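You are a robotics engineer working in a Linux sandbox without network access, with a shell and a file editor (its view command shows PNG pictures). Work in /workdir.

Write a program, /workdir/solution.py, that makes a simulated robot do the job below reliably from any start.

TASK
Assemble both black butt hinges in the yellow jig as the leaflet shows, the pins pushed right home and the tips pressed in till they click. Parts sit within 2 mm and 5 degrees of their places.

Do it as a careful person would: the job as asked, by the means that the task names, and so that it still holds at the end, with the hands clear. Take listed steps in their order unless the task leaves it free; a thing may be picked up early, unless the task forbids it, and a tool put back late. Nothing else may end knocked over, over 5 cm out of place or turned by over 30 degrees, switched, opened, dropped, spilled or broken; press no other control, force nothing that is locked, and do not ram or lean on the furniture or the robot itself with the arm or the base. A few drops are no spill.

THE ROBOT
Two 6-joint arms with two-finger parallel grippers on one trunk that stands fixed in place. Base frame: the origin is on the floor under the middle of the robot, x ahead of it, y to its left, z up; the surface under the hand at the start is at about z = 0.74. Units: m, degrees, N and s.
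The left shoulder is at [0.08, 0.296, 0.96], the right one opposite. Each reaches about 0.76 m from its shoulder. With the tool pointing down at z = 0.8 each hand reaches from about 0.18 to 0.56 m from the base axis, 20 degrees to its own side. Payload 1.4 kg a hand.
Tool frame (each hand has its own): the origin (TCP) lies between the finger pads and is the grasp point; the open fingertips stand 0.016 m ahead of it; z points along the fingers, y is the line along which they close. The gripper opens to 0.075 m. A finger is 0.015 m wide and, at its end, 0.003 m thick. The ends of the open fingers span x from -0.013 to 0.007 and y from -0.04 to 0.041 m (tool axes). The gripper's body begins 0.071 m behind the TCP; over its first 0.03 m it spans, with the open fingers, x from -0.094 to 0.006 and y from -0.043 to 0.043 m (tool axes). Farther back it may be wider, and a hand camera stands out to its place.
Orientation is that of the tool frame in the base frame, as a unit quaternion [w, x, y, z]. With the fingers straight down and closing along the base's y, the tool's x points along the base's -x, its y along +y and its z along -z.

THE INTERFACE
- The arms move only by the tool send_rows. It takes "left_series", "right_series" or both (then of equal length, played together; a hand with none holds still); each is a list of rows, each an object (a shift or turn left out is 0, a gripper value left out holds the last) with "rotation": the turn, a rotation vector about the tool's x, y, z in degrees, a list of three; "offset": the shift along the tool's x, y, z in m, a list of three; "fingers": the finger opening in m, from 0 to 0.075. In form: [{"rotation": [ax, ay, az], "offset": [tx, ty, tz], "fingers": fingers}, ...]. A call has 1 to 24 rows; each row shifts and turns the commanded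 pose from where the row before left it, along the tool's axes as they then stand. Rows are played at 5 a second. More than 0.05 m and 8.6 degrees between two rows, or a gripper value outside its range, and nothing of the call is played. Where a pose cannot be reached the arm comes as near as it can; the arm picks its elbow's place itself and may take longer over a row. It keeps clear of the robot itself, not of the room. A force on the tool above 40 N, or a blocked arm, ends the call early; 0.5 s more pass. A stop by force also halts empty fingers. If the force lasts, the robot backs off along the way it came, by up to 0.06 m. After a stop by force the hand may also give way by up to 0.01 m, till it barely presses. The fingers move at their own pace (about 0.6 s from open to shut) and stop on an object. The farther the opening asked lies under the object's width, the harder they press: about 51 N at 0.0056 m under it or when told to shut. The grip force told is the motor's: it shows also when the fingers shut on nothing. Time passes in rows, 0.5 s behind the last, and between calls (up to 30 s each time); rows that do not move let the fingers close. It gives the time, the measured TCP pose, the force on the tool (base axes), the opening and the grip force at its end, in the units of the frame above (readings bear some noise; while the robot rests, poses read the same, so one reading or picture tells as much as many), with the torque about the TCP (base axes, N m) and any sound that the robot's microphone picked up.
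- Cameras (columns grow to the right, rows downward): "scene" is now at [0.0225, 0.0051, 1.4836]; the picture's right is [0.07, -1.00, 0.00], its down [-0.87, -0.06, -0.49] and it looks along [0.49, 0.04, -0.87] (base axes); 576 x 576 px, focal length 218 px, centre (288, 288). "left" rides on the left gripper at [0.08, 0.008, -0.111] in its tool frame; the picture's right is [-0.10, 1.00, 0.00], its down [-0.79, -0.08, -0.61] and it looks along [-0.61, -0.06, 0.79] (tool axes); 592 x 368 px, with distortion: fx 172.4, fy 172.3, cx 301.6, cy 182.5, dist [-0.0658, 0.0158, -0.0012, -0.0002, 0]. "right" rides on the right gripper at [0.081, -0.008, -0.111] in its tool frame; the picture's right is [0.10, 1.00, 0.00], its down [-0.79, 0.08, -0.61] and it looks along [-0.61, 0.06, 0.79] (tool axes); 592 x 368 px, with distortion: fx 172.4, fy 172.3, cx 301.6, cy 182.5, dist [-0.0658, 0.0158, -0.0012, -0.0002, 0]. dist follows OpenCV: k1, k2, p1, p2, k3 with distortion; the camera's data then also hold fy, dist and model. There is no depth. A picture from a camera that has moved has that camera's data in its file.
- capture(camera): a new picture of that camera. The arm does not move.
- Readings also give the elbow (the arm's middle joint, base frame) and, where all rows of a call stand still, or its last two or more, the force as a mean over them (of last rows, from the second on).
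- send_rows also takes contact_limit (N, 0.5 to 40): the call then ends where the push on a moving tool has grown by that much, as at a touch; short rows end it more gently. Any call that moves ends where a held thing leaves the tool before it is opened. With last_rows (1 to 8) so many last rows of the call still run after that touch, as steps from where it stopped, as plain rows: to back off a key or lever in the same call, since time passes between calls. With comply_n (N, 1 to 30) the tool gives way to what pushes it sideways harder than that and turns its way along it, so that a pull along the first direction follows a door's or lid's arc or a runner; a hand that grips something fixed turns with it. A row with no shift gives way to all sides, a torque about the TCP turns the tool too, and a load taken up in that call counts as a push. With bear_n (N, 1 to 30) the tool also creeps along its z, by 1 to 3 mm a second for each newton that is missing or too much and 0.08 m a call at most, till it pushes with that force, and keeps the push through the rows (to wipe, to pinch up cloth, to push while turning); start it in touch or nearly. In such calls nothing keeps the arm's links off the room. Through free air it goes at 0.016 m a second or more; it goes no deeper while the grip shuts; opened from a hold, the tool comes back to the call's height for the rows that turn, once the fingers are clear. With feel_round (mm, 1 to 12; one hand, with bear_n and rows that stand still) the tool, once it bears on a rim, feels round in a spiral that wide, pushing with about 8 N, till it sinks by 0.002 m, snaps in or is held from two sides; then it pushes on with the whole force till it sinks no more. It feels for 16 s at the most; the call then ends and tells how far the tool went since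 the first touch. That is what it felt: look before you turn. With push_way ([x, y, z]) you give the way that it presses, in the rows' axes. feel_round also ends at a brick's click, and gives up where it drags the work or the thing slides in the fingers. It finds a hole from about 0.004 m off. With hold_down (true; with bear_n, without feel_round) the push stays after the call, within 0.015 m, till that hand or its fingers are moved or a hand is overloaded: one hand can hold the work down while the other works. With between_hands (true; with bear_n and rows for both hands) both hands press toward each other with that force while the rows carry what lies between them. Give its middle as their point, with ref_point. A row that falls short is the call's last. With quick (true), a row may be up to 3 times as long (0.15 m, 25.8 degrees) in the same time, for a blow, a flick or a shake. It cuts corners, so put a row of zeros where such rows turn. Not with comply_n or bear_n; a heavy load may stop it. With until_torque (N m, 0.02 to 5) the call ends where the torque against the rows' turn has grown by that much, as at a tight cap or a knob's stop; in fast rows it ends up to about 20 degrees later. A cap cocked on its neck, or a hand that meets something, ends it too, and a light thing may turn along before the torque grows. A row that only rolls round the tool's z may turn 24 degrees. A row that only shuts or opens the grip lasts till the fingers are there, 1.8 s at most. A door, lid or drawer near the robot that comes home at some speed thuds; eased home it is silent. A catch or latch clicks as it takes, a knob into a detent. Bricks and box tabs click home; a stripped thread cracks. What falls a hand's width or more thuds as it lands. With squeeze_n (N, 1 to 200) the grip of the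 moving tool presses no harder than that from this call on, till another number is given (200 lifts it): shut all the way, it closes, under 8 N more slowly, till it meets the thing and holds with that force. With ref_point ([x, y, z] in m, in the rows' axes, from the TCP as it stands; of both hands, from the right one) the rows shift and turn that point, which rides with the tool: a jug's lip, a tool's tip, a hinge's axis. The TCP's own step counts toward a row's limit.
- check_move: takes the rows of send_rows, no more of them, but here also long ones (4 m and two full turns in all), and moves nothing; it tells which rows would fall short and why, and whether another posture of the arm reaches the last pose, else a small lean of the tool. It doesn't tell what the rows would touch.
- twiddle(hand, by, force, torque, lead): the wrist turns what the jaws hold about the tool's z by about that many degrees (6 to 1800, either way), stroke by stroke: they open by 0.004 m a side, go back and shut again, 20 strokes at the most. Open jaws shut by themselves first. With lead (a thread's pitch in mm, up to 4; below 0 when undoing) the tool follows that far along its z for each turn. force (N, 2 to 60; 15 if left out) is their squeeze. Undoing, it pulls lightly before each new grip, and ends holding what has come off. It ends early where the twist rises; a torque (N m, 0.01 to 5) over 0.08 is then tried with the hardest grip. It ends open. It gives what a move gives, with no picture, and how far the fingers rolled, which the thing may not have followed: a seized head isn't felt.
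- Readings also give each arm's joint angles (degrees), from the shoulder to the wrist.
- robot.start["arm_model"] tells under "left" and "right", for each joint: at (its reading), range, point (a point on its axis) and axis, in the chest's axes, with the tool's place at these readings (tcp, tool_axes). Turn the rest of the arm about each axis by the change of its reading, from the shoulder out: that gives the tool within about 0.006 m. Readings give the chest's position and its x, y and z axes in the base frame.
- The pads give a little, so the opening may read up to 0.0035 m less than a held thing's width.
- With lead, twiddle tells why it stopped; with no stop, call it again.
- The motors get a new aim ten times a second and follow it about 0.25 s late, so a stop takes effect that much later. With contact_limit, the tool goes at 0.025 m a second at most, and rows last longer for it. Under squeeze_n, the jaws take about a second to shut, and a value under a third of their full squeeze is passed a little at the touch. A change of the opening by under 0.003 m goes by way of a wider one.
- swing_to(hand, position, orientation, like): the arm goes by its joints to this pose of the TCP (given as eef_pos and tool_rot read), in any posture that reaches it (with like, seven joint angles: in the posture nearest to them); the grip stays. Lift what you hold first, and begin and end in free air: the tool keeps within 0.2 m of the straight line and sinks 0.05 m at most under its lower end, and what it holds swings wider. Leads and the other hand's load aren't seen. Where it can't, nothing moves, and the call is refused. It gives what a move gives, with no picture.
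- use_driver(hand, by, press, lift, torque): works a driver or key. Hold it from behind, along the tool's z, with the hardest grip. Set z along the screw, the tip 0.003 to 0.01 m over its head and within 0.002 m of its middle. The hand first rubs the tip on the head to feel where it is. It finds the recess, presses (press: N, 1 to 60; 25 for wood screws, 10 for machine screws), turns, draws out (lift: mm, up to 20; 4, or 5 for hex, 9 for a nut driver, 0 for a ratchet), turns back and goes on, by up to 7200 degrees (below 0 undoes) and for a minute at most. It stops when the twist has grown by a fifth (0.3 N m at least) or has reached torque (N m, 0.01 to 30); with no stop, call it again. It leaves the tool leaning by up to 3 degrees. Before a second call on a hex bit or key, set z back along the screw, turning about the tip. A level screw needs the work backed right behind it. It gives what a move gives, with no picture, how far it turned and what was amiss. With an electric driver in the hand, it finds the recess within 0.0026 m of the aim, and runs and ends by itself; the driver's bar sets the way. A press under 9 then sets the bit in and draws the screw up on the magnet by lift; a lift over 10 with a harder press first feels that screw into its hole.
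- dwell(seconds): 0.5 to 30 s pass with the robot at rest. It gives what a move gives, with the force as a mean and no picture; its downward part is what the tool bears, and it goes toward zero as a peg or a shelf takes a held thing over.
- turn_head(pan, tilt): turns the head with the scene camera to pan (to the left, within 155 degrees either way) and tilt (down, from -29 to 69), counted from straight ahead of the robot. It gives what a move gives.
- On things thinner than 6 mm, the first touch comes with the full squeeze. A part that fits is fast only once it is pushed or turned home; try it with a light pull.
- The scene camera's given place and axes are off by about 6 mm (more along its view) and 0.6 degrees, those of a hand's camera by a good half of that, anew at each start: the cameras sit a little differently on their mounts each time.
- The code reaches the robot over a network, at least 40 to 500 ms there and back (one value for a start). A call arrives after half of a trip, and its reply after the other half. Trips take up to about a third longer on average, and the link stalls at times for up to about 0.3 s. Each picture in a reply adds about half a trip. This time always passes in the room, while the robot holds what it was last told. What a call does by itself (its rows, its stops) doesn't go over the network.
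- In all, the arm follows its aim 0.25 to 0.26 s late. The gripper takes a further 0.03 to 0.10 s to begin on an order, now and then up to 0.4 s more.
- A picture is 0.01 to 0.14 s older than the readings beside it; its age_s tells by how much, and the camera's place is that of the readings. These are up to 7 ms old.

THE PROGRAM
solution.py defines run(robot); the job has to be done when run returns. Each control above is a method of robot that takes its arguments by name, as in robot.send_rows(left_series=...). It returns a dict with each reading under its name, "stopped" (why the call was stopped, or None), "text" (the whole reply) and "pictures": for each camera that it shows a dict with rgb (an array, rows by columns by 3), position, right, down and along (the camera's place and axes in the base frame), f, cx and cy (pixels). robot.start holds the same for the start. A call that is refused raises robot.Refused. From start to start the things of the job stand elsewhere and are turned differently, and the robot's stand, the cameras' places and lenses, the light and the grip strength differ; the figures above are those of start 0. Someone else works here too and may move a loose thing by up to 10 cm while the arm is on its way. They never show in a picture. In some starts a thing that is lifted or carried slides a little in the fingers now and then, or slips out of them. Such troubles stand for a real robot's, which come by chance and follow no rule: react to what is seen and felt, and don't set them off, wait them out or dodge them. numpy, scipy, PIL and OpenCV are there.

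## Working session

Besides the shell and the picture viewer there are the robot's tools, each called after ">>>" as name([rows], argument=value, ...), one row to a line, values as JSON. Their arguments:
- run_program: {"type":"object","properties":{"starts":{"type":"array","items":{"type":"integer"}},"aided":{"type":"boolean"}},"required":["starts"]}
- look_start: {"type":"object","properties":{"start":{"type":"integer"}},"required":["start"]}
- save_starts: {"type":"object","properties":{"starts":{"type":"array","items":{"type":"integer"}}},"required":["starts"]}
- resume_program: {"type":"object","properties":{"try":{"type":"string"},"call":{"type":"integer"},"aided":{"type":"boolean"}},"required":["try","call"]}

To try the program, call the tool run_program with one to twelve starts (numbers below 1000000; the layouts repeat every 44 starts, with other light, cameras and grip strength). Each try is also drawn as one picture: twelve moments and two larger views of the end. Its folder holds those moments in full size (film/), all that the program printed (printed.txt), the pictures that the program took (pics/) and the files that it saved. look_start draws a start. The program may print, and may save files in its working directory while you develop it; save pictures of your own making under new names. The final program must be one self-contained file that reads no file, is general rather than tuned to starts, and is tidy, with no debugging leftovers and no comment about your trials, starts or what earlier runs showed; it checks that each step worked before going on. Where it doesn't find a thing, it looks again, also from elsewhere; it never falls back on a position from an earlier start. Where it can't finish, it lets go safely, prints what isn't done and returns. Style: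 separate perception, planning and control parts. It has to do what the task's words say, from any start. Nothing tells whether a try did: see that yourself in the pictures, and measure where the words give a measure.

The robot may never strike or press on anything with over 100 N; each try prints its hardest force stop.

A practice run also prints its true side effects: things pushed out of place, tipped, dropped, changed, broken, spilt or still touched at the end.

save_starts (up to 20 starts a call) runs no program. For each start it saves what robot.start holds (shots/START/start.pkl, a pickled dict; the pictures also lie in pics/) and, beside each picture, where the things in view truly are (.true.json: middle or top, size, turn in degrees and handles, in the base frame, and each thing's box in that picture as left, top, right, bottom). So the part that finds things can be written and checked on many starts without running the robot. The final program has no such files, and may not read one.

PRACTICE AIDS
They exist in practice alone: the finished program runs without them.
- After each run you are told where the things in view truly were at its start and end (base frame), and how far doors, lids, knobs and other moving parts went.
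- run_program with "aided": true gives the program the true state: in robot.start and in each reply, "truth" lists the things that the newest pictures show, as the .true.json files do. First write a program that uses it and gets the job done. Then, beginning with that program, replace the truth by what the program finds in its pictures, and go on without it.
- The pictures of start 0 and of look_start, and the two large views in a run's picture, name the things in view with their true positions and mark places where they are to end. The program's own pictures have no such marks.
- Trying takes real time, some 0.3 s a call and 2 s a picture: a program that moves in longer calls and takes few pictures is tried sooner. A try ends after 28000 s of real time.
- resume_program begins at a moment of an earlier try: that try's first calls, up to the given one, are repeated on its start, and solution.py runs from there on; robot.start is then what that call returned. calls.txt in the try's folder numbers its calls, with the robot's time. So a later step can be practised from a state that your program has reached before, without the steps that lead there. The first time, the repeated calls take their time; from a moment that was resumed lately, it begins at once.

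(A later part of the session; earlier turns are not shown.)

>>> run_program(starts=[403,2093,500,501,502,503,504,505,506,507,508,509], aided=true)

```text
start 403: the program ran to its end; ended at 665 s after 471 calls; force stops 0; side effects: none; picture: runs/036_start403/film.png
truly, at the start (base frame, m): three-knuckle leaf middle [0.597, 0.397, 0.764], turned 8.0 degrees; two-knuckle leaf middle [0.514, 0.397, 0.764], turned 179.0 degrees; button-head pin middle [0.531, -0.302, 0.764], turned 10.0 degrees; three-knuckle leaf middle [0.597, 0.263, 0.764], turned 8.0 degrees; two-knuckle leaf middle [0.514, 0.263, 0.764], turned 179.0 degrees; button-head pin middle [0.579, -0.302, 0.764], turned 10.0 degrees; button tip middle [0.415, 0.296, 0.763], turned 90.0 degrees; button tip middle [0.415, 0.24, 0.763], turned 90.0 degrees
truly, at the end (base frame, m): three-knuckle leaf middle [0.504, 0.03, 0.77], turned -6.0 degrees; two-knuckle leaf middle [0.47, 0.03, 0.77], turned -180.0 degrees; button-head pin middle [0.605, 0.017, 0.77], turned 0.0 degrees; three-knuckle leaf middle [0.625, 0.03, 0.77], turned 4.0 degrees; two-knuckle leaf middle [0.591, 0.03, 0.77], turned -178.0 degrees; button-head pin middle [0.485, 0.017, 0.77], turned 177.0 degrees; button tip middle [0.483, 0.086, 0.771], turned -10.0 degrees; button tip middle [0.605, 0.086, 0.77], turned 115.0 degrees; leaflet middle [0.772, 0.003, 0.873], turned -92.0 degrees
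|3 |2 (s35 l4>20) |p stray <the pin is not where it was> |p pt1 pt0 P g0.2 |t 6! snap6 P g0.1 |3 |2 (s5 l4>8) 11! sway+ |p pt-0 pt0 P g-0.0 |t 7! snap11 P g-0.2 |t g0.1 |t g-0.2 |p g0.7 |p g0.4 <Both hinges are assembled.> calls=471 t=664.9

start 2093: the program ran to its end; ended at 816 s after 477 calls; force stops 0; side effects: none; picture: runs/036_start2093/film.png
truly, at the start (base frame, m): three-knuckle leaf middle [0.597, 0.297, 0.764], turned 8.0 degrees; two-knuckle leaf middle [0.514, 0.297, 0.764], turned 179.0 degrees; button-head pin middle [0.531, -0.402, 0.764], turned 10.0 degrees; three-knuckle leaf middle [0.597, 0.163, 0.764], turned 8.0 degrees; two-knuckle leaf middle [0.514, 0.163, 0.764], turned 179.0 degrees; button-head pin middle [0.579, -0.402, 0.764], turned 10.0 degrees; button tip middle [0.415, 0.196, 0.763], turned 90.0 degrees; button tip middle [0.415, 0.14, 0.763], turned 90.0 degrees
truly, at the end (base frame, m): three-knuckle leaf middle [0.505, -0.07, 0.77], turned 0.0 degrees; two-knuckle leaf middle [0.47, -0.07, 0.771], turned -180.0 degrees; button-head pin middle [0.565, -0.321, 0.75], turned -52.0 degrees; three-knuckle leaf middle [0.625, -0.07, 0.77], turned 4.0 degrees; two-knuckle leaf middle [0.59, -0.07, 0.77], turned -179.0 degrees; button-head pin middle [0.605, -0.083, 0.77], turned 0.0 degrees; button tip middle [0.415, 0.196, 0.763], turned 90.0 degrees; button tip middle [0.605, -0.015, 0.77], turned 177.0 degrees; leaflet middle [0.819, -0.137, 0.873], turned -89.0 degrees
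|3 slid8mm3d@L4 slid2mm2d@L5 slid1mm4d@L6 <the three-knuckle leaf has shifted in the fingers> slid3mm2d@L7 slid2mm4d@L8 9! |3 stray stray slid2mm4d@L16 slid2mm2d@L18 slid2mm4d@L19 slid10mm6d@L20 |2 (s40 l8>32) |p <SLIP> |p stray stray noplan noplan <no grip reaches the one at [ 0.569 -0.339  0.751]> pt-0 pt0 P g0.5 |t snap10 P g-0.1 |3 |2 (s25 l4>12) |p stray noplan noplan <no grip reaches the one at [ 0.569 -0.338  0.751]> stray noplan noplan <no grip reaches the one at [ 0.569 -0.339  0.751]> stray stray noplan noplan <no grip reaches the one at [ 0.569 -0.339  0.751]> stray stray noplan noplan <no grip reaches the one at [ 0.569 -0.339  0.751]> stray stray noplan noplan <no grip reaches the one at [ 0.569 -0.339  0.751]> stray stray noplan noplan <no grip reaches the one at [ 0.569 -0.339  0.751]> none <no pin can be taken> |p ABORT calls=477 t=816.0

start 500: the program ran to its end; ended at 625 s after 443 calls; force stops 0; side effects: none; picture: runs/036_start500/film.png
truly, at the start (base frame, m): three-knuckle leaf middle [0.547, 0.347, 0.764], turned 8.0 degrees; two-knuckle leaf middle [0.467, 0.348, 0.764], turned 176.0 degrees; button-head pin middle [0.481, -0.352, 0.764], turned 10.0 degrees; three-knuckle leaf middle [0.547, 0.213, 0.764], turned 8.0 degrees; two-knuckle leaf middle [0.464, 0.213, 0.764], turned 179.0 degrees; button-head pin middle [0.529, -0.352, 0.764], turned 10.0 degrees; button tip middle [0.365, 0.246, 0.763], turned 90.0 degrees; button tip middle [0.365, 0.19, 0.763], turned 90.0 degrees
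truly, at the end (base frame, m): three-knuckle leaf middle [0.454, -0.02, 0.77], turned -4.0 degrees; two-knuckle leaf middle [0.42, -0.02, 0.77], turned 179.0 degrees; button-head pin middle [0.555, -0.033, 0.77], turned 1.0 degrees; three-knuckle leaf middle [0.574, -0.02, 0.77], turned 5.0 degrees; two-knuckle leaf middle [0.54, -0.02, 0.77], turned -179.0 degrees; button-head pin middle [0.435, -0.033, 0.77], turned 179.0 degrees; button tip middle [0.434, 0.036, 0.77], turned 17.0 degrees; button tip middle [0.554, 0.035, 0.771], turned -178.0 degrees; leaflet middle [0.765, 0.071, 0.873], turned -93.0 degrees
|3 |2 (s25 l4>16) 6! sway+ |p pt0 pt-1 pt0 pt0 P g-0.2 |t 5! snap10 P g-0.8 |3 |2 (s5 l4>4) |p pt-0 pt0 pt-0 pt1 P g-0.2 |t 5! snap12 P g-0.1 |t g-0.9 |t g-0.2 |p g0.6 |p g0.9 P g-0.1 <Both hinges are assembled.> calls=443 t=624.5

start 501: the program ran to its end; ended at 864 s after 517 calls; force stops 0; side effects: none; picture: runs/036_start501/film.png
truly, at the start (base frame, m): three-knuckle leaf middle [0.597, 0.247, 0.764], turned 8.0 degrees; two-knuckle leaf middle [0.514, 0.247, 0.764], turned 179.0 degrees; button-head pin middle [0.531, -0.452, 0.764], turned 10.0 degrees; three-knuckle leaf middle [0.581, 0.113, 0.764], turned 9.0 degrees; two-knuckle leaf middle [0.514, 0.113, 0.764], turned 179.0 degrees; button-head pin middle [0.579, -0.452, 0.764], turned 10.0 degrees; button tip middle [0.415, 0.146, 0.763], turned 90.0 degrees; button tip middle [0.415, 0.09, 0.763], turned 90.0 degrees
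truly, at the end (base frame, m): three-knuckle leaf middle [0.504, -0.12, 0.77], turned -8.0 degrees; two-knuckle leaf middle [0.47, -0.12, 0.77], turned 180.0 degrees; button-head pin middle [0.605, -0.133, 0.77], turned 173.0 degrees; three-knuckle leaf middle [0.625, -0.12, 0.771], turned -24.0 degrees; two-knuckle leaf middle [0.59, -0.12, 0.77], turned -178.0 degrees; button-head pin middle [0.485, -0.133, 0.77], turned -180.0 degrees; button tip middle [0.484, -0.065, 0.77], turned 180.0 degrees; button tip middle [0.605, -0.065, 0.77], turned 179.0 degrees; leaflet middle [0.772, -0.238, 0.873], turned -103.0 degrees
|3 stray |2 (s40 l8>36) |p pt-1 P g-0.4 |t snap9 P g0.5 P g0.6 P g0.5 |3 |2 (s35 l4>12) |p pt-0 pt-0 P g-0.2 |t 5! snap7 P g-0.7 |t g0.2 P g0.2 |t g-0.7 |p g0.3 |p g0.6 <Both hinges are assembled.> calls=517 t=863.9

start 502: the program ran to its end; ended at 733 s after 429 calls; force stops 0; side effects: none; picture: runs/036_start502/film.png
truly, at the start (base frame, m): three-knuckle leaf middle [0.497, 0.347, 0.764], turned 8.0 degrees; two-knuckle leaf middle [0.414, 0.347, 0.764], turned 179.0 degrees; button-head pin middle [0.431, -0.352, 0.764], turned 10.0 degrees; three-knuckle leaf middle [0.489, 0.213, 0.764], turned 8.0 degrees; two-knuckle leaf middle [0.414, 0.213, 0.764], turned 179.0 degrees; button-head pin middle [0.479, -0.352, 0.764], turned 10.0 degrees; button tip middle [0.315, 0.246, 0.763], turned 90.0 degrees; button tip middle [0.315, 0.19, 0.763], turned 90.0 degrees
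truly, at the end (base frame, m): three-knuckle leaf middle [0.405, -0.02, 0.77], turned -8.0 degrees; two-knuckle leaf middle [0.371, -0.02, 0.77], turned 179.0 degrees; button-head pin middle [0.505, -0.033, 0.77], turned 1.0 degrees; three-knuckle leaf middle [0.524, -0.02, 0.77], turned 5.0 degrees; two-knuckle leaf middle [0.49, -0.02, 0.77], turned -178.0 degrees; button-head pin middle [0.385, -0.033, 0.77], turned 1.0 degrees; button tip middle [0.385, 0.035, 0.77], turned 0.0 degrees; button tip middle [0.504, 0.035, 0.77], turned 178.0 degrees; leaflet middle [0.703, -0.003, 0.873], turned -96.0 degrees
|3 stray <SLIP> |3 stray |2 (s20 l4>8) |p pt0 P g-0.5 |t 5! snap11 P g-1.1 |3 |2 (s0 l0>-0) |p pt0 P g-0.4 |t snap10 P g-0.8 |t g-1.1 |t g-0.8 |p g0.1 |p g0.1 <Both hinges are assembled.> calls=429 t=733.1

start 503: the program ran to its end; ended at 591 s after 417 calls; force stops 0; side effects: none; picture: runs/036_start503/film.png
truly, at the start (base frame, m): three-knuckle leaf middle [0.497, 0.397, 0.764], turned 8.0 degrees; two-knuckle leaf middle [0.414, 0.397, 0.764], turned 179.0 degrees; button-head pin middle [0.431, -0.302, 0.764], turned 10.0 degrees; three-knuckle leaf middle [0.497, 0.263, 0.764], turned 8.0 degrees; two-knuckle leaf middle [0.414, 0.263, 0.764], turned 179.0 degrees; button-head pin middle [0.479, -0.302, 0.764], turned 10.0 degrees; button tip middle [0.315, 0.296, 0.763], turned 90.0 degrees; button tip middle [0.315, 0.24, 0.763], turned 90.0 degrees
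truly, at the end (base frame, m): three-knuckle leaf middle [0.405, 0.03, 0.77], turned -4.0 degrees; two-knuckle leaf middle [0.371, 0.03, 0.77], turned -178.0 degrees; button-head pin middle [0.505, 0.017, 0.77], turned 4.0 degrees; three-knuckle leaf middle [0.524, 0.03, 0.77], turned -8.0 degrees; two-knuckle leaf middle [0.49, 0.03, 0.77], turned -179.0 degrees; button-head pin middle [0.385, 0.017, 0.77], turned 1.0 degrees; button tip middle [0.385, 0.086, 0.77], turned 176.0 degrees; button tip middle [0.504, 0.085, 0.77], turned 3.0 degrees; leaflet middle [0.71, -0.017, 0.873], turned -86.0 degrees
|3 |2 (s10 l4>8) |p pt0 pt0 P g-0.2 |t snap12 P g-1.2 |3 |2 (s0 l0>-0) |p pt0 pt-0 pt0 pt-0 P g0.1 |t snap9 P g-0.4 |t g-1.3 |t g-0.3 |p g0.6 |p g0.3 <Both hinges are assembled.> calls=417 t=590.7

start 504: the program ran to its end; ended at 605 s after 474 calls; force stops 0; side effects: none; picture: runs/036_start504/film.png
truly, at the start (base frame, m): three-knuckle leaf middle [0.497, 0.347, 0.764], turned 8.0 degrees; two-knuckle leaf middle [0.414, 0.347, 0.764], turned 179.0 degrees; button-head pin middle [0.431, -0.352, 0.764], turned 10.0 degrees; three-knuckle leaf middle [0.497, 0.213, 0.764], turned 8.0 degrees; two-knuckle leaf middle [0.414, 0.213, 0.764], turned 179.0 degrees; button-head pin middle [0.479, -0.352, 0.764], turned 10.0 degrees; button tip middle [0.315, 0.246, 0.763], turned 90.0 degrees; button tip middle [0.315, 0.19, 0.763], turned 90.0 degrees; leaflet middle [0.678, 0.032, 0.873], turned -83.0 degrees
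truly, at the end (base frame, m): three-knuckle leaf middle [0.405, -0.02, 0.77], turned 4.0 degrees; two-knuckle leaf middle [0.37, -0.02, 0.77], turned 179.0 degrees; button-head pin middle [0.505, -0.034, 0.77], turned 1.0 degrees; three-knuckle leaf middle [0.524, -0.02, 0.77], turned -13.0 degrees; two-knuckle leaf middle [0.49, -0.02, 0.77], turned -180.0 degrees; button-head pin middle [0.385, -0.033, 0.77], turned 163.0 degrees; button tip middle [0.384, 0.035, 0.77], turned 178.0 degrees; button tip middle [0.504, 0.035, 0.77], turned -179.0 degrees; leaflet middle [0.678, 0.032, 0.873], turned -83.0 degrees
|3 |2 (s20 l4>12) 9! sway+ |p pt1 pt-0 89! P g-0.2 |t snap10 P g-0.6 |3 |2 (s5 l0>-0) 13! sway+ |p pt-0 pt-0 pt0 P g-0.3 |t 5! snap8 P g-0.5 |t g-0.7 |t g-0.5 |p g0.6 |p g0.2 <Both hinges are assembled.> calls=474 t=605.4

start 505: the program ran to its end; ended at 617 s after 426 calls; force stops 0; side effects: none; picture: runs/036_start505/film.png
truly, at the start (base frame, m): three-knuckle leaf middle [0.497, 0.347, 0.764], turned 8.0 degrees; two-knuckle leaf middle [0.414, 0.347, 0.764], turned 179.0 degrees; button-head pin middle [0.431, -0.352, 0.764], turned 10.0 degrees; three-knuckle leaf middle [0.497, 0.213, 0.764], turned 8.0 degrees; two-knuckle leaf middle [0.414, 0.213, 0.764], turned 179.0 degrees; button-head pin middle [0.479, -0.352, 0.764], turned 10.0 degrees; button tip middle [0.315, 0.246, 0.763], turned 90.0 degrees; button tip middle [0.315, 0.19, 0.763], turned 90.0 degrees
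truly, at the end (base frame, m): three-knuckle leaf middle [0.404, -0.02, 0.77], turned -4.0 degrees; two-knuckle leaf middle [0.37, -0.02, 0.77], turned -179.0 degrees; button-head pin middle [0.505, -0.033, 0.77], turned 0.0 degrees; three-knuckle leaf middle [0.524, -0.02, 0.77], turned -12.0 degrees; two-knuckle leaf middle [0.49, -0.02, 0.77], turned -179.0 degrees; button-head pin middle [0.385, -0.033, 0.77], turned 0.0 degrees; button tip middle [0.384, 0.035, 0.77], turned 166.0 degrees; button tip middle [0.504, 0.035, 0.77], turned 61.0 degrees; leaflet middle [0.695, -0.125, 0.873], turned -92.0 degrees
|3 |2 (s20 l4>8) |p P g0.1 |t snap9 P g-1.1 |3 |2 (s0 l0>-0) |p pt-0 pt0 P g0.1 |t snap10 P g-1.0 |t g-1.1 |t g-1.0 |p g1.1 P g0.2 |p g0.8 P g0.1 <Both hinges are assembled.> calls=426 t=616.6

start 506: the program ran to its end; ended at 639 s after 475 calls; force stops 0; side effects: none; picture: runs/036_start506/film.png
truly, at the start (base frame, m): three-knuckle leaf middle [0.497, 0.447, 0.764], turned 8.0 degrees; two-knuckle leaf middle [0.414, 0.447, 0.764], turned 179.0 degrees; button-head pin middle [0.431, -0.252, 0.764], turned 10.0 degrees; three-knuckle leaf middle [0.497, 0.313, 0.764], turned 8.0 degrees; two-knuckle leaf middle [0.408, 0.314, 0.764], turned 180.0 degrees; button-head pin middle [0.479, -0.252, 0.764], turned 10.0 degrees; button tip middle [0.315, 0.346, 0.763], turned 90.0 degrees; button tip middle [0.315, 0.29, 0.763], turned 90.0 degrees; leaflet middle [0.689, 0.061, 0.873], turned -100.0 degrees
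truly, at the end (base frame, m): three-knuckle leaf middle [0.404, 0.08, 0.77], turned 3.0 degrees; two-knuckle leaf middle [0.37, 0.08, 0.77], turned -180.0 degrees; button-head pin middle [0.505, 0.067, 0.77], turned 153.0 degrees; three-knuckle leaf middle [0.524, 0.08, 0.77], turned -3.0 degrees; two-knuckle leaf middle [0.49, 0.08, 0.77], turned 179.0 degrees; button-head pin middle [0.385, 0.067, 0.77], turned 0.0 degrees; button tip middle [0.384, 0.135, 0.77], turned 174.0 degrees; button tip middle [0.504, 0.136, 0.77], turned 14.0 degrees; leaflet middle [0.689, 0.061, 0.873], turned -100.0 degrees
|3 |2 stray stray (s5 l4>4) |p slid2mm0d@L30 pt1 pt-0 pt0 pt-0 P g0.0 |t snap11 P g-0.3 |3 |2 (s0 l-8>-8) 12! sway+ |p pt2 pt1 P g-0.0 |t snap8 P g-0.8 |t g-0.1 |t g-0.8 |p g1.2 P g0.0 |p g1.1 P g0.1 <Both hinges are assembled.> calls=475 t=638.6

start 507: the program ran to its end; ended at 611 s after 452 calls; force stops 0; side effects: none; picture: runs/036_start507/film.png
truly, at the start (base frame, m): three-knuckle leaf middle [0.597, 0.347, 0.764], turned 8.0 degrees; two-knuckle leaf middle [0.514, 0.347, 0.764], turned 179.0 degrees; button-head pin middle [0.531, -0.352, 0.764], turned 10.0 degrees; three-knuckle leaf middle [0.597, 0.213, 0.764], turned 8.0 degrees; two-knuckle leaf middle [0.514, 0.213, 0.764], turned 179.0 degrees; button-head pin middle [0.579, -0.352, 0.764], turned 10.0 degrees; button tip middle [0.415, 0.246, 0.763], turned 90.0 degrees; button tip middle [0.415, 0.19, 0.763], turned 90.0 degrees
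truly, at the end (base frame, m): three-knuckle leaf middle [0.504, -0.02, 0.77], turned -8.0 degrees; two-knuckle leaf middle [0.47, -0.02, 0.77], turned -177.0 degrees; button-head pin middle [0.605, -0.033, 0.77], turned 0.0 degrees; three-knuckle leaf middle [0.625, -0.02, 0.77], turned 3.0 degrees; two-knuckle leaf middle [0.591, -0.02, 0.77], turned -179.0 degrees; button-head pin middle [0.485, -0.033, 0.77], turned 3.0 degrees; button tip middle [0.484, 0.035, 0.77], turned 17.0 degrees; button tip middle [0.605, 0.035, 0.77], turned -180.0 degrees; leaflet middle [0.771, -0.122, 0.873], turned -106.0 degrees
|3 |2 (s35 l4>24) |p P g-0.1 |t 5! snap6 P g-0.6 |3 |2 (s20 l4>8) 10! sway+ |p pt0 P g-0.1 |t snap12 P g-0.9 |t g-0.4 |t g-1.0 |p g0.6 |p g0.9 -0! P g0.1 <Both hinges are assembled.> calls=452 t=611.3

start 508: the program ran to its end; ended at 859 s after 522 calls; force stops 0; side effects: none; picture: runs/036_start508/film.png
truly, at the start (base frame, m): three-knuckle leaf middle [0.547, 0.297, 0.764], turned 8.0 degrees; two-knuckle leaf middle [0.464, 0.297, 0.764], turned 179.0 degrees; button-head pin middle [0.481, -0.402, 0.764], turned 10.0 degrees; three-knuckle leaf middle [0.528, 0.161, 0.764], turned 6.0 degrees; two-knuckle leaf middle [0.464, 0.163, 0.764], turned 179.0 degrees; button-head pin middle [0.529, -0.402, 0.764], turned 10.0 degrees; button tip middle [0.365, 0.196, 0.763], turned 90.0 degrees; button tip middle [0.365, 0.14, 0.763], turned 90.0 degrees
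truly, at the end (base frame, m): three-knuckle leaf middle [0.454, -0.07, 0.77], turned 1.0 degrees; two-knuckle leaf middle [0.42, -0.07, 0.77], turned -178.0 degrees; button-head pin middle [0.554, -0.082, 0.77], turned -1.0 degrees; three-knuckle leaf middle [0.574, -0.07, 0.77], turned 13.0 degrees; two-knuckle leaf middle [0.54, -0.07, 0.77], turned 179.0 degrees; button-head pin middle [0.435, -0.083, 0.77], turned 179.0 degrees; button tip middle [0.434, -0.015, 0.77], turned 1.0 degrees; leaflet middle [0.731, 0.007, 0.873], turned -90.0 degrees
|3 stray |2 (s40 l4>16) slid1mm3d@L15 6! sway+ 3! |p pt-1 P g-0.0 |t 5! snap11 P g-0.8 |3 |2 (s15 l4>8) 10! sway+ |p pt-0 P g-0.1 |t 5! snap9 P g-1.0 |t g-0.7 |t g-1.2 |p g0.7 P g-0.7 |p g1.0 P g0.2 <Both hinges are assembled.> calls=522 t=858.4

start 509: the program ran to its end; ended at 583 s after 438 calls; force stops 0; side effects: none; picture: runs/036_start509/film.png
truly, at the start (base frame, m): three-knuckle leaf middle [0.597, 0.297, 0.764], turned 8.0 degrees; two-knuckle leaf middle [0.514, 0.297, 0.764], turned 179.0 degrees; button-head pin middle [0.531, -0.402, 0.764], turned 10.0 degrees; three-knuckle leaf middle [0.597, 0.163, 0.764], turned 8.0 degrees; two-knuckle leaf middle [0.514, 0.163, 0.764], turned 179.0 degrees; button-head pin middle [0.579, -0.402, 0.764], turned 10.0 degrees; button tip middle [0.415, 0.196, 0.763], turned 90.0 degrees; button tip middle [0.415, 0.14, 0.763], turned 90.0 degrees
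truly, at the end (base frame, m): three-knuckle leaf middle [0.504, -0.07, 0.77], turned -11.0 degrees; two-knuckle leaf middle [0.47, -0.07, 0.77], turned -179.0 degrees; button-head pin middle [0.605, -0.082, 0.77], turned -1.0 degrees; three-knuckle leaf middle [0.624, -0.07, 0.77], turned 13.0 degrees; two-knuckle leaf middle [0.59, -0.07, 0.77], turned 179.0 degrees; button-head pin middle [0.485, -0.083, 0.77], turned 26.0 degrees; button tip middle [0.484, -0.015, 0.77], turned 172.0 degrees; button tip middle [0.605, -0.014, 0.77], turned 179.0 degrees; leaflet middle [0.819, -0.137, 0.873], turned -89.0 degrees
|3 |2 (s40 l8>28) |p P g0.2 |t snap11 P g-0.5 |3 |2 (s25 l4>12) 8! sway+ |p pt-0 P g-0.2 |t snap12 P g-0.8 |t g-0.5 |t g-0.8 |p g0.7 P g-0.7 |p g0.5 <Both hinges are assembled.> calls=438 t=583.2
```

```bash
cd /workdir; cat src/e_plan.py; grep -n "=== pin" runs/036_start2093/notes.txt | head; awk '/=== pin/{c++} c>=1' runs/036_start2093/notes.txt | cut -c1-230 | head -30; ls runs/036_start2093 runs/036_start2093/film
```

```text
# ======================================================================================
# Planning: the arm's kinematics and its errors
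# ======================================================================================

FOLDED_ELBOW = 146 * DEG     # bent much more, the arm meets the robot's trunk


class Kinematics:
    """The six moving joints of one arm, from the robot's own arm model."""

    def __init__(self, start, side):
        model = start["arm_model"][side]
        self.moving = [i for i, (low, high) in enumerate(model["range"]) if high > low]
        chest = pose(start["chest position"], np.array(start["chest axes"]).T)
        self.home = np.radians(model["at"])[self.moving]
        self.limits = np.radians(model["range"])[self.moving]
        self.points = apply(chest, np.array(model["point"])[self.moving])
        self.axes = unit(np.array(model["axis"])[self.moving]) @ chest[:3, :3].T
        self.tool = chest @ pose(model["tcp"], Rotation.from_matrix(np.array(model["tool_axes"]).T).as_matrix())
        self.wrist = apply(inverse(self.tool), self.points[3])      # in the tool frame
        self.wrist_error = np.zeros(3)                              # how far it truly lies from where it is read

    def forward(self, angles):
        """The tool's pose, and its twist for each joint's turn."""
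        turn, shift = np.eye(3), np.zeros(3)
        axes, points = np.empty((6, 3)), np.empty((6, 3))
        for i in range(6):
            axes[i], points[i] = turn @ self.axes[i], turn @ self.points[i] + shift
            turn = turn @ rot(self.axes[i] * (angles[i] - self.home[i]))
            shift = points[i] - turn @ self.points[i]
        tool = pose(shift, turn) @ self.tool
        return tool, np.vstack([np.cross(axes, tool[:3, 3] - points).T, axes.T])

    def solve(self, goal, angles):
        """Joint angles for a pose, sought from the given ones; None where it is out of reach."""
        scale = np.array([1, 1, 1, 0.2, 0.2, 0.2])
        for _ in range(25):
            tool, jacobian = self.forward(angles)
            miss = np.r_[goal[:3, 3] - tool[:3, 3], cv2.Rodrigues(goal[:3, :3] @ tool[:3, :3].T)[0].ravel()] * scale
            if np.linalg.norm(miss) < 3e-5:
                return angles
            jacobian = jacobian * scale[:, None]
            step = np.linalg.solve(jacobian.T @ jacobian + 2e-5 * np.eye(6), jacobian.T @ miss)
            angles = np.clip(angles + step * min(1, 0.4 / np.abs(step).max()), *self.limits.T)
        return None

    def strain(self, goal):
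        """Zero for a true pose in easy reach, one or more near a joint's end, infinite out of reach."""
        angles = self.solve(shifted(goal, -self.wrist_error), np.radians([0, 35, 80, 45, 90, 0]))
        if angles is None:
            return np.inf
        room = np.minimum(angles - self.limits[:, 0], self.limits[:, 1] - angles)
        room[2] = angles[2] - self.limits[2, 0]
        lacking = np.r_[np.radians([16, 16, 65, 16, 16, 14]) - room, angles[2] - FOLDED_ELBOW]
        return float(np.sum(np.maximum(lacking / np.radians([8, 8, 14, 8, 8, 6, 4]), 0) ** 2))


class ArmError:
    """Learns from the pictures how the true tool pose differs from the reading (a Gaussian process).

    The difference is a sum of joint offsets, the joints' play, an error common to the whole
    table, and a rest that changes slowly with the posture.
    """

    OFFSETS = np.radians([1.2, 1.2, 1.2, 2.0, 2.0, 3.0])
    PLAY = np.radians([0.2, 0.1, 0.1, 0.15, 0.25, 0.3])
    COMMON = spread(np.array([7, 7, 2]), np.array([0.3, 0.3, 1.0])) ** 2
    REST = spread(3, 0.7) ** 2

    def __init__(self, kinematics):
        self.kinematics, self.states, self.errors, self.noises = kinematics, [], [], []
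        self.precision = np.zeros((0, 0))

    def state(self, angles, travel):
        return angles, travel, self.kinematics.forward(angles)[1]

    def kernel(self, a, b):
        joints = self.OFFSETS ** 2 + self.PLAY ** 2 * np.exp(-np.abs(a[1] - b[1]) / (0.5 * DEG))
        near = np.exp(-0.5 * np.sum((a[0] - b[0]) ** 2) / (25 * DEG) ** 2)
        return (a[2] * joints) @ b[2].T + self.COMMON + near * self.REST

    def learn(self, angles, travel, error, covariance):
        self.states.append(self.state(angles, travel))
        self.errors.append(error)
        self.weigh(self.noises + [covariance + spread(0.1, 0.05) ** 2])

    def distrust(self):
        """Takes all that was learnt so far as less sure."""
        if self.states:
            self.weigh([noise + self.REST for noise in self.noises])

    def weigh(self, noises):
        self.noises = noises
        self.precision = np.linalg.inv(np.block([[self.kernel(a, b) + (noise if a is b else 0) for b in self.states]
                                                 for a, noise in zip(self.states, noises)]))

    def predict(self, angles, travel):
        """The expected error and its covariance."""
        here = self.state(angles, travel)
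        if not self.states:
            return np.zeros(6), self.kernel(here, here)
        cross = np.hstack([self.kernel(here, state) for state in self.states])
        gain = cross @ self.precision
        return gain @ np.concatenate(self.errors), self.kernel(here, here) - gain @ cross.T


# ======================================================================================
# Planning: grips and viewpoints
# ======================================================================================

DOWN = np.diag([-1.0, 1.0, -1.0])
CAMERA = np.array([80, 0, -111]) * MM       # about where a hand's camera sits, in the tool frame
LEANS = np.arange(0, 51, 5) * DEG
SLANTS = np.arange(0, 41, 5) * DEG


def astride(side, lean, slant):
    """The tool's axes for fingers that close across a hinge's axis, with the camera outward.

    The fingers lean away from the robot, about that axis, and slant toward the robot's middle;
    both lengthen the reach.
    """
    return rot(-lean * Y) @ rot(-side * slant * X) @ rot(-side * np.pi / 2 * Z) @ DOWN


def grip_on(side, along, depth, lean, slant):
    """The tool's pose in a part's axes: the pads meet the axis at y = along and reach depth beyond it."""
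    axes = astride(side, 0, slant)
    pad = (FINGER_OUTLINE * [1, 0, 1] @ axes.T)[:, 1:]
    lowest = np.argmin(pad[:, 1])
    level = pad[lowest, 1] + depth
    ends = [np.interp(level, edge[:, 1], edge[:, 0]) for edge in (pad[lowest::-1], pad[lowest:])]
    return pose(axes=rot(-lean * Y)) @ pose((0, along - np.mean(ends), -level), axes)


def handles(name, side):
    """Where a part can be held, best first: the place along its axis, and the greatest depth."""
    if name in LEAVES:
        return [(side * k * KNUCKLE_PITCH, 5.5 * MM) for k in ((0, 2, -2) if name == LEAF3 else (1, -1))]
    return np.array([(-8, 9), (-7.5, 4.5)] if name == PIN else [(11.5, 9), (9.5, 4.5)]) * MM


def grip_for(name, side, handle, lean, slant):
    """Leaves are held by a knuckle, as deep as the plate allows; pins and tips by the head."""
    along, depth = handle
    if name in LEAVES:
        rise = np.sin(lean) * (1 if name == LEAF3 else -1)
        room = KNUCKLE_RADIUS - PLATE_THICKNESS + min(KNUCKLE_RADIUS * rise, (KNUCKLE_RADIUS + 2.8 * MM) * rise)
        depth = min(room / np.cos(lean), depth)
    return grip_on(side, along, depth, lean, slant)


STRADDLE = 22 * MM          # the fingers' opening on the way to and from a part
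HAND_POINTS = np.concatenate([zoom(solid.corners.reshape(2, 2, 2, 3), (5, 3, 1, 1), order=1).reshape(-1, 3) for solid in
                              hand_shape(STRADDLE) + [box((55, 105), (-25, 25), (-135, -90), HIDDEN)]])


def has_room(tool, obstacles):
    points = apply(tool, HAND_POINTS)
    return points[:, 2].min() > TABLE_Z and all(body.distances(points).min() > -0.7 * MM for body in obstacles)


def tipped(seat, angle):
    """A two-knuckle leaf's pose with its outer edge on the seat and its knuckles raised."""
    edge = apply(seat, SHAPES[LEAF2][0].corners.min(axis=0))
    return shifted(turned_about(seat, edge, -angle * seat[:3, 1]), PLATE_THICKNESS * np.sin(angle) * seat[:3, 0])


def transfer_cost(name, slant, first, second):
    """How awkward it is to take a part with one lean and to bring it with another."""
    turn, cost = second - first, (first ** 2 + second ** 2) / (60 * DEG) ** 2
    if name == LEAF3:
        return np.inf if turn else cost + (slant / (45 * DEG)) ** 2 + ((first - 12 * DEG) / (28 * DEG)) ** 4
    if name == LEAF2:
        return np.inf if turn < 0 else (cost + (slant / (35 * DEG)) ** 2 + (max(first, 0) / (9 * DEG)) ** 4
                                        + (turn / (16 * DEG)) ** 2)
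    return cost + ((slant - 28 * DEG) / (20 * DEG)) ** 2


def plan_transfer(kinematics, sides, part, seat, obstacles):
    """The grip for taking a part, and the part's pose for bringing it to a seat; None where there is none.

    A pin or tip may be turned about its axis on the way, and a two-knuckle leaf may arrive
    tipped, where the seat needs a greater lean than the grip can have.
    """
    leans = np.arange(-16, 50, 4) * DEG
    for side in sides:
        for handle in handles(part.name, side):
            plans = []
            for slant in SLANTS:
                grips = [grip_for(part.name, side, handle, lean, slant) for lean in leans]
                taking = [kinematics.strain(part.pose @ grip) for grip in grips]
                bringing = [kinematics.strain(seat @ grip) for grip in grips]
                for first, second in itertools.product(range(len(leans)), repeat=2):
                    cost = taking[first] + bringing[second] + transfer_cost(part.name, slant, leans[first], leans[second])
                    if cost < 12:
                        plans.append((cost, grips[first], leans[second] - leans[first]))
            for _, grip, turn in sorted(plans, key=lambda plan: plan[0]):
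                arrival = tipped(seat, turn) if part.name == LEAF2 else seat @ pose(axes=rot(-turn * Y))
                if has_room(part.pose @ grip, obstacles) and has_room(arrival @ grip, obstacles):
                    return grip, arrival
    return None


def easiest(kinematics, choices):
    """Of (cost, pose) pairs, the pose with the least cost and strain together."""
    cost, tool = min(((cost + kinematics.strain(tool), tool) for cost, tool in choices), key=lambda pair: pair[0],
                     default=(np.inf, None))
    if cost > 12:
        raise Trouble("a place is out of the arm's reach")
    return tool


def viewpoint(kinematics, side, point, distance, wide=False):
    """A tool pose from which the hand's camera looks down on a point, as steeply as the reach allows.

    The camera stands beside the hand, and sees the hinges end on; for a wide view it may also
    stand on the robot's side of the hand, and then sees far to the left and right.
    """
    bearing = rot(np.arctan2(*(point - kinematics.points[0])[1::-1]) * Z)
    stances = [(1.8 * wide + (aside / (60 * DEG)) ** 2, astride(side, lean, 0), -side * np.tan(aside))
               for lean in np.arange(0, 66, 5) * DEG for aside in np.array([0, 15, 30, 42]) * DEG if aside <= lean]
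    stances += [(0, rot(-lean * Y) @ DOWN, 0) for lean in LEANS if wide]
    choices = []
    for cost, axes, aside in stances:
        ray = bearing @ axes @ unit((-0.2, aside, 1))
        choices.append((cost + (np.arccos(-ray[2]) / (30 * DEG)) ** 2,
                        pose(point - distance * ray, bearing @ axes) @ pose(-CAMERA)))
    return easiest(kinematics, choices)


def plan_push(kinematics, side, seat):
    """The tool's pose with the fingers' slanted edges against a head that is home, and where they touch."""
    def against(lean, slant):
        upper, lower = FINGER_OUTLINE[:2] * [1, 0, 1] @ astride(side, 0, slant).T
        touch = lower + (upper - lower) * 5 * MM / (upper - lower)[2]
        return seat @ pose(axes=rot(-lean * Y)) @ pose(side * HEAD_LENGTH * Y - touch, astride(side, 0, slant))

    tool = easiest(kinematics, (((lean / (45 * DEG)) ** 2 + ((slant - 32 * DEG) / (15 * DEG)) ** 2, against(lean, slant))
                                for lean, slant in itertools.product(LEANS, SLANTS[3:])))
    return tool, apply(inverse(tool) @ seat, side * HEAD_LENGTH * Y)
55:=== pin c177 t=251.2
66:=== pin c203 t=288.4
143:=== pin c429 t=603.9
194:=== pin c477 t=816.0
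=== pin c177 t=251.2
L33 c180 survey r surprise[-1.8 -2.2 3.0 1.0 -3.1 -1.3] sup 0.68/145 0.3s
   see pin [533.2 -420.1 764.3] yaw -0.3 tilt 0.0 True  TRUE[-19 -332 24] err[-2.5 2.6 0.3] tilt90 z[0.758, 0.771] 3.3s
   see pin [582.4 -420.4 764.3] yaw -0.5 tilt 0.0 True  TRUE[29 -332 24] err[-1.3 2.3 0.3] tilt90 z[0.758, 0.771] 3.3s
   plan (s15 l8>24) [-1] grip [-1.1 -11.8 7.9] strain 0.5 0.0 1.1s
L34 c182 take r surprise[2.4 1.8 -2.1 0.5 0.5 0.2] sup 0.88/90 0.82/49 moved[0.4 -0.2 -0.0 -0.0 -0.0 0.2] TRUE[-19 -332 24] err[-2.2 2.3 0.3] tilt90 z[0.758, 0.771] 0.2s
L35 c185 take r surprise[0.6 0.5 0.2 0.1 0.1 0.5] sup 0.60/88 0.69/47 moved[-0.1 -0.1 -0.0 -0.0 -0.0 0.2] TRUE[-19 -332 24] err[-2.4 2.3 0.3] tilt90 z[0.758, 0.771] 0.2s
L36 c189 take r surprise[-0.4 -2.2 -0.1 0.0 0.2 -0.4] sup 0.57/85 0.73/45 moved[-0.2 -0.1 -0.0 -0.0 -0.0 -0.3] TRUE[-19 -332 24] err[-2.4 2.2 0.3] tilt90 z[0.758, 0.771] 0.1s
L37 c200 take r surprise[1.3 0.7 -0.7 0.4 0.6 0.2] sup 0.81/88 0.77/34 slid[-0.1 -0.0 1.0 -0.1 0.0 -0.2] TRUE[-19 -332 59] err[-1.9 1.4 1.4] tilt90 z[0.793, 0.806] 0.5s
>>    !! call 201 stopped: stopped in row 10 (right hand): the held thing left the tool; the commanded pose is now the measured one
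>> far hinge, pin: the right arm stopped in row 10 (right hand): the held thing left the tool; the commanded pose is now the measured one
=== pin c203 t=288.4
L38 c205 survey r surprise[3.5 -5.1 -1.9 -0.0 1.0 0.5] sup 0.64/914 0.4s
L39 c207 survey r surprise[-0.6 -2.6 0.8 -0.3 -0.2 0.0] sup 0.62/671 0.6s
   see pin [570.4 -343.0 751.0] yaw -2.5 tilt 7.0 False  TRUE[15 -251 10] err[1.5 -1.5 -1.1] tilt82 z[0.735, 0.764] 3.6s
L40 c209 survey r surprise[-1.1 3.9 1.0 0.1 -0.2 0.1] sup 0.81/154 0.1s
L41 c211 survey r surprise[0.1 2.5 0.4 0.4 0.3 -0.1] sup 0.81/106 0.1s
   see pin [568.8 -339.3 750.7] yaw -2.5 tilt 6.3 False  TRUE[15 -251 10] err[-0.1 2.3 -1.2] tilt82 z[0.735, 0.764] 4.5s
   see pin [581.4 -420.4 764.3] yaw -0.5 tilt 0.0 True  TRUE[29 -332 24] err[-2.3 2.2 0.3] tilt90 z[0.758, 0.771] 4.5s
   no plan [-1]
   no plan [-1, 1]
>> pin: no grip reaches the one at [ 0.569 -0.339  0.751]
   plan (s15 l16>24) [-1] grip [-2.2 -11.8 7.7] strain 0.2 0.0 1.6s
L42 c213 take r surprise[-0.1 1.1 0.2 0.3 -0.0 -0.3] sup 0.94/100 0.69/48 moved[0.3 -0.2 -0.0 0.0 0.0 0.3] TRUE[29 -332 24] err[-2.2 2.0 0.3] tilt90 z[0.758, 0.771] 0.2s
L43 c217 take r surprise[-0.4 -0.3 -0.3 0.0 -0.0 -0.1] sup 0.93/79 0.74/46 moved[-0.1 -0.1 -0.0 -0.0 0.0 -0.2] TRUE[29 -332 24] err[-2.1 1.9 0.3] tilt90 z[0.758, 0.771] 0.2s
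L44 c220 take r surprise[-0.3 -1.7 0.2 -0.2 -0.1 -0.3] sup 0.88/78 0.63/45 moved[0.0 -0.1 -0.0 -0.0 0.0 0.2] TRUE[29 -332 24] err[-2.2 1.8 0.3] tilt90 z[0.758, 0.771] 0.2s
L45 c227 take r surprise[-0.6 -1.3 -0.6 0.0 0.1 -0.0] sup 0.93/88 0.56/35 slid[-0.1 0.0 0.0 0.0 -0.0 0.2] TRUE[27 -331 58] err[-1.9 1.9 0.1] tilt90 z[0.791, 0.805] 0.5s
L46 c230 insert_pin r surprise[-0.7 -2.2 -0.5 -0.4 0.0 0.3] sup 0.57/356 0.70/33 slid[-0.0 0.0 0.0 0.0 0.0 -0.0] injig[1.3 -107.3 34.7 -0.4 -8.1 0.4] TRUE[56 -69 65] err[-0.0 -0.3 -0.1] tilt90 z[0.797, 0.813] 0.5s
L47 c232 approaches r surprise[0.0 1.2 -0.3 -0.1 -0.0 0.0] sup 0.53/204 0.72/33 slid[0.0 0.0 0.1 -0.1 0.0 0.4] injig[-1.4 -149.1 30.6 -0.5 -7.8 0.4] TRUE[54 -110 61] err[-0.6 -1.1 -0.3] tilt90 z[0.792, 0.809] 1.3s
L48 c235 approaches r surprise[-0.3 -0.5 0.9 -0.3 -0.0 0.0] sup 0.58/147 0.79/33 slid[0.0 0.0 0.0 0.0 0.0 0.0] injig[1.1 -150.7 2.1 -0.4 -8.4 -0.1] TRUE[56 -112 32] err[0.2 -0.7 0.4] tilt90 z[0.764, 0.78] 0.4s
runs/036_start2093:
calls.txt
film
film.png
log.pkl
notes.txt
pics
printed.txt
solution.py

runs/036_start2093/film:
00_0s.png
01_31s.png
02_65s.png
03_89s.png
04_138s.png
05_172s.png
06_239s.png
07_305s.png
08_447s.png
09_556s.png
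10_772s.png
11_816s.png
```

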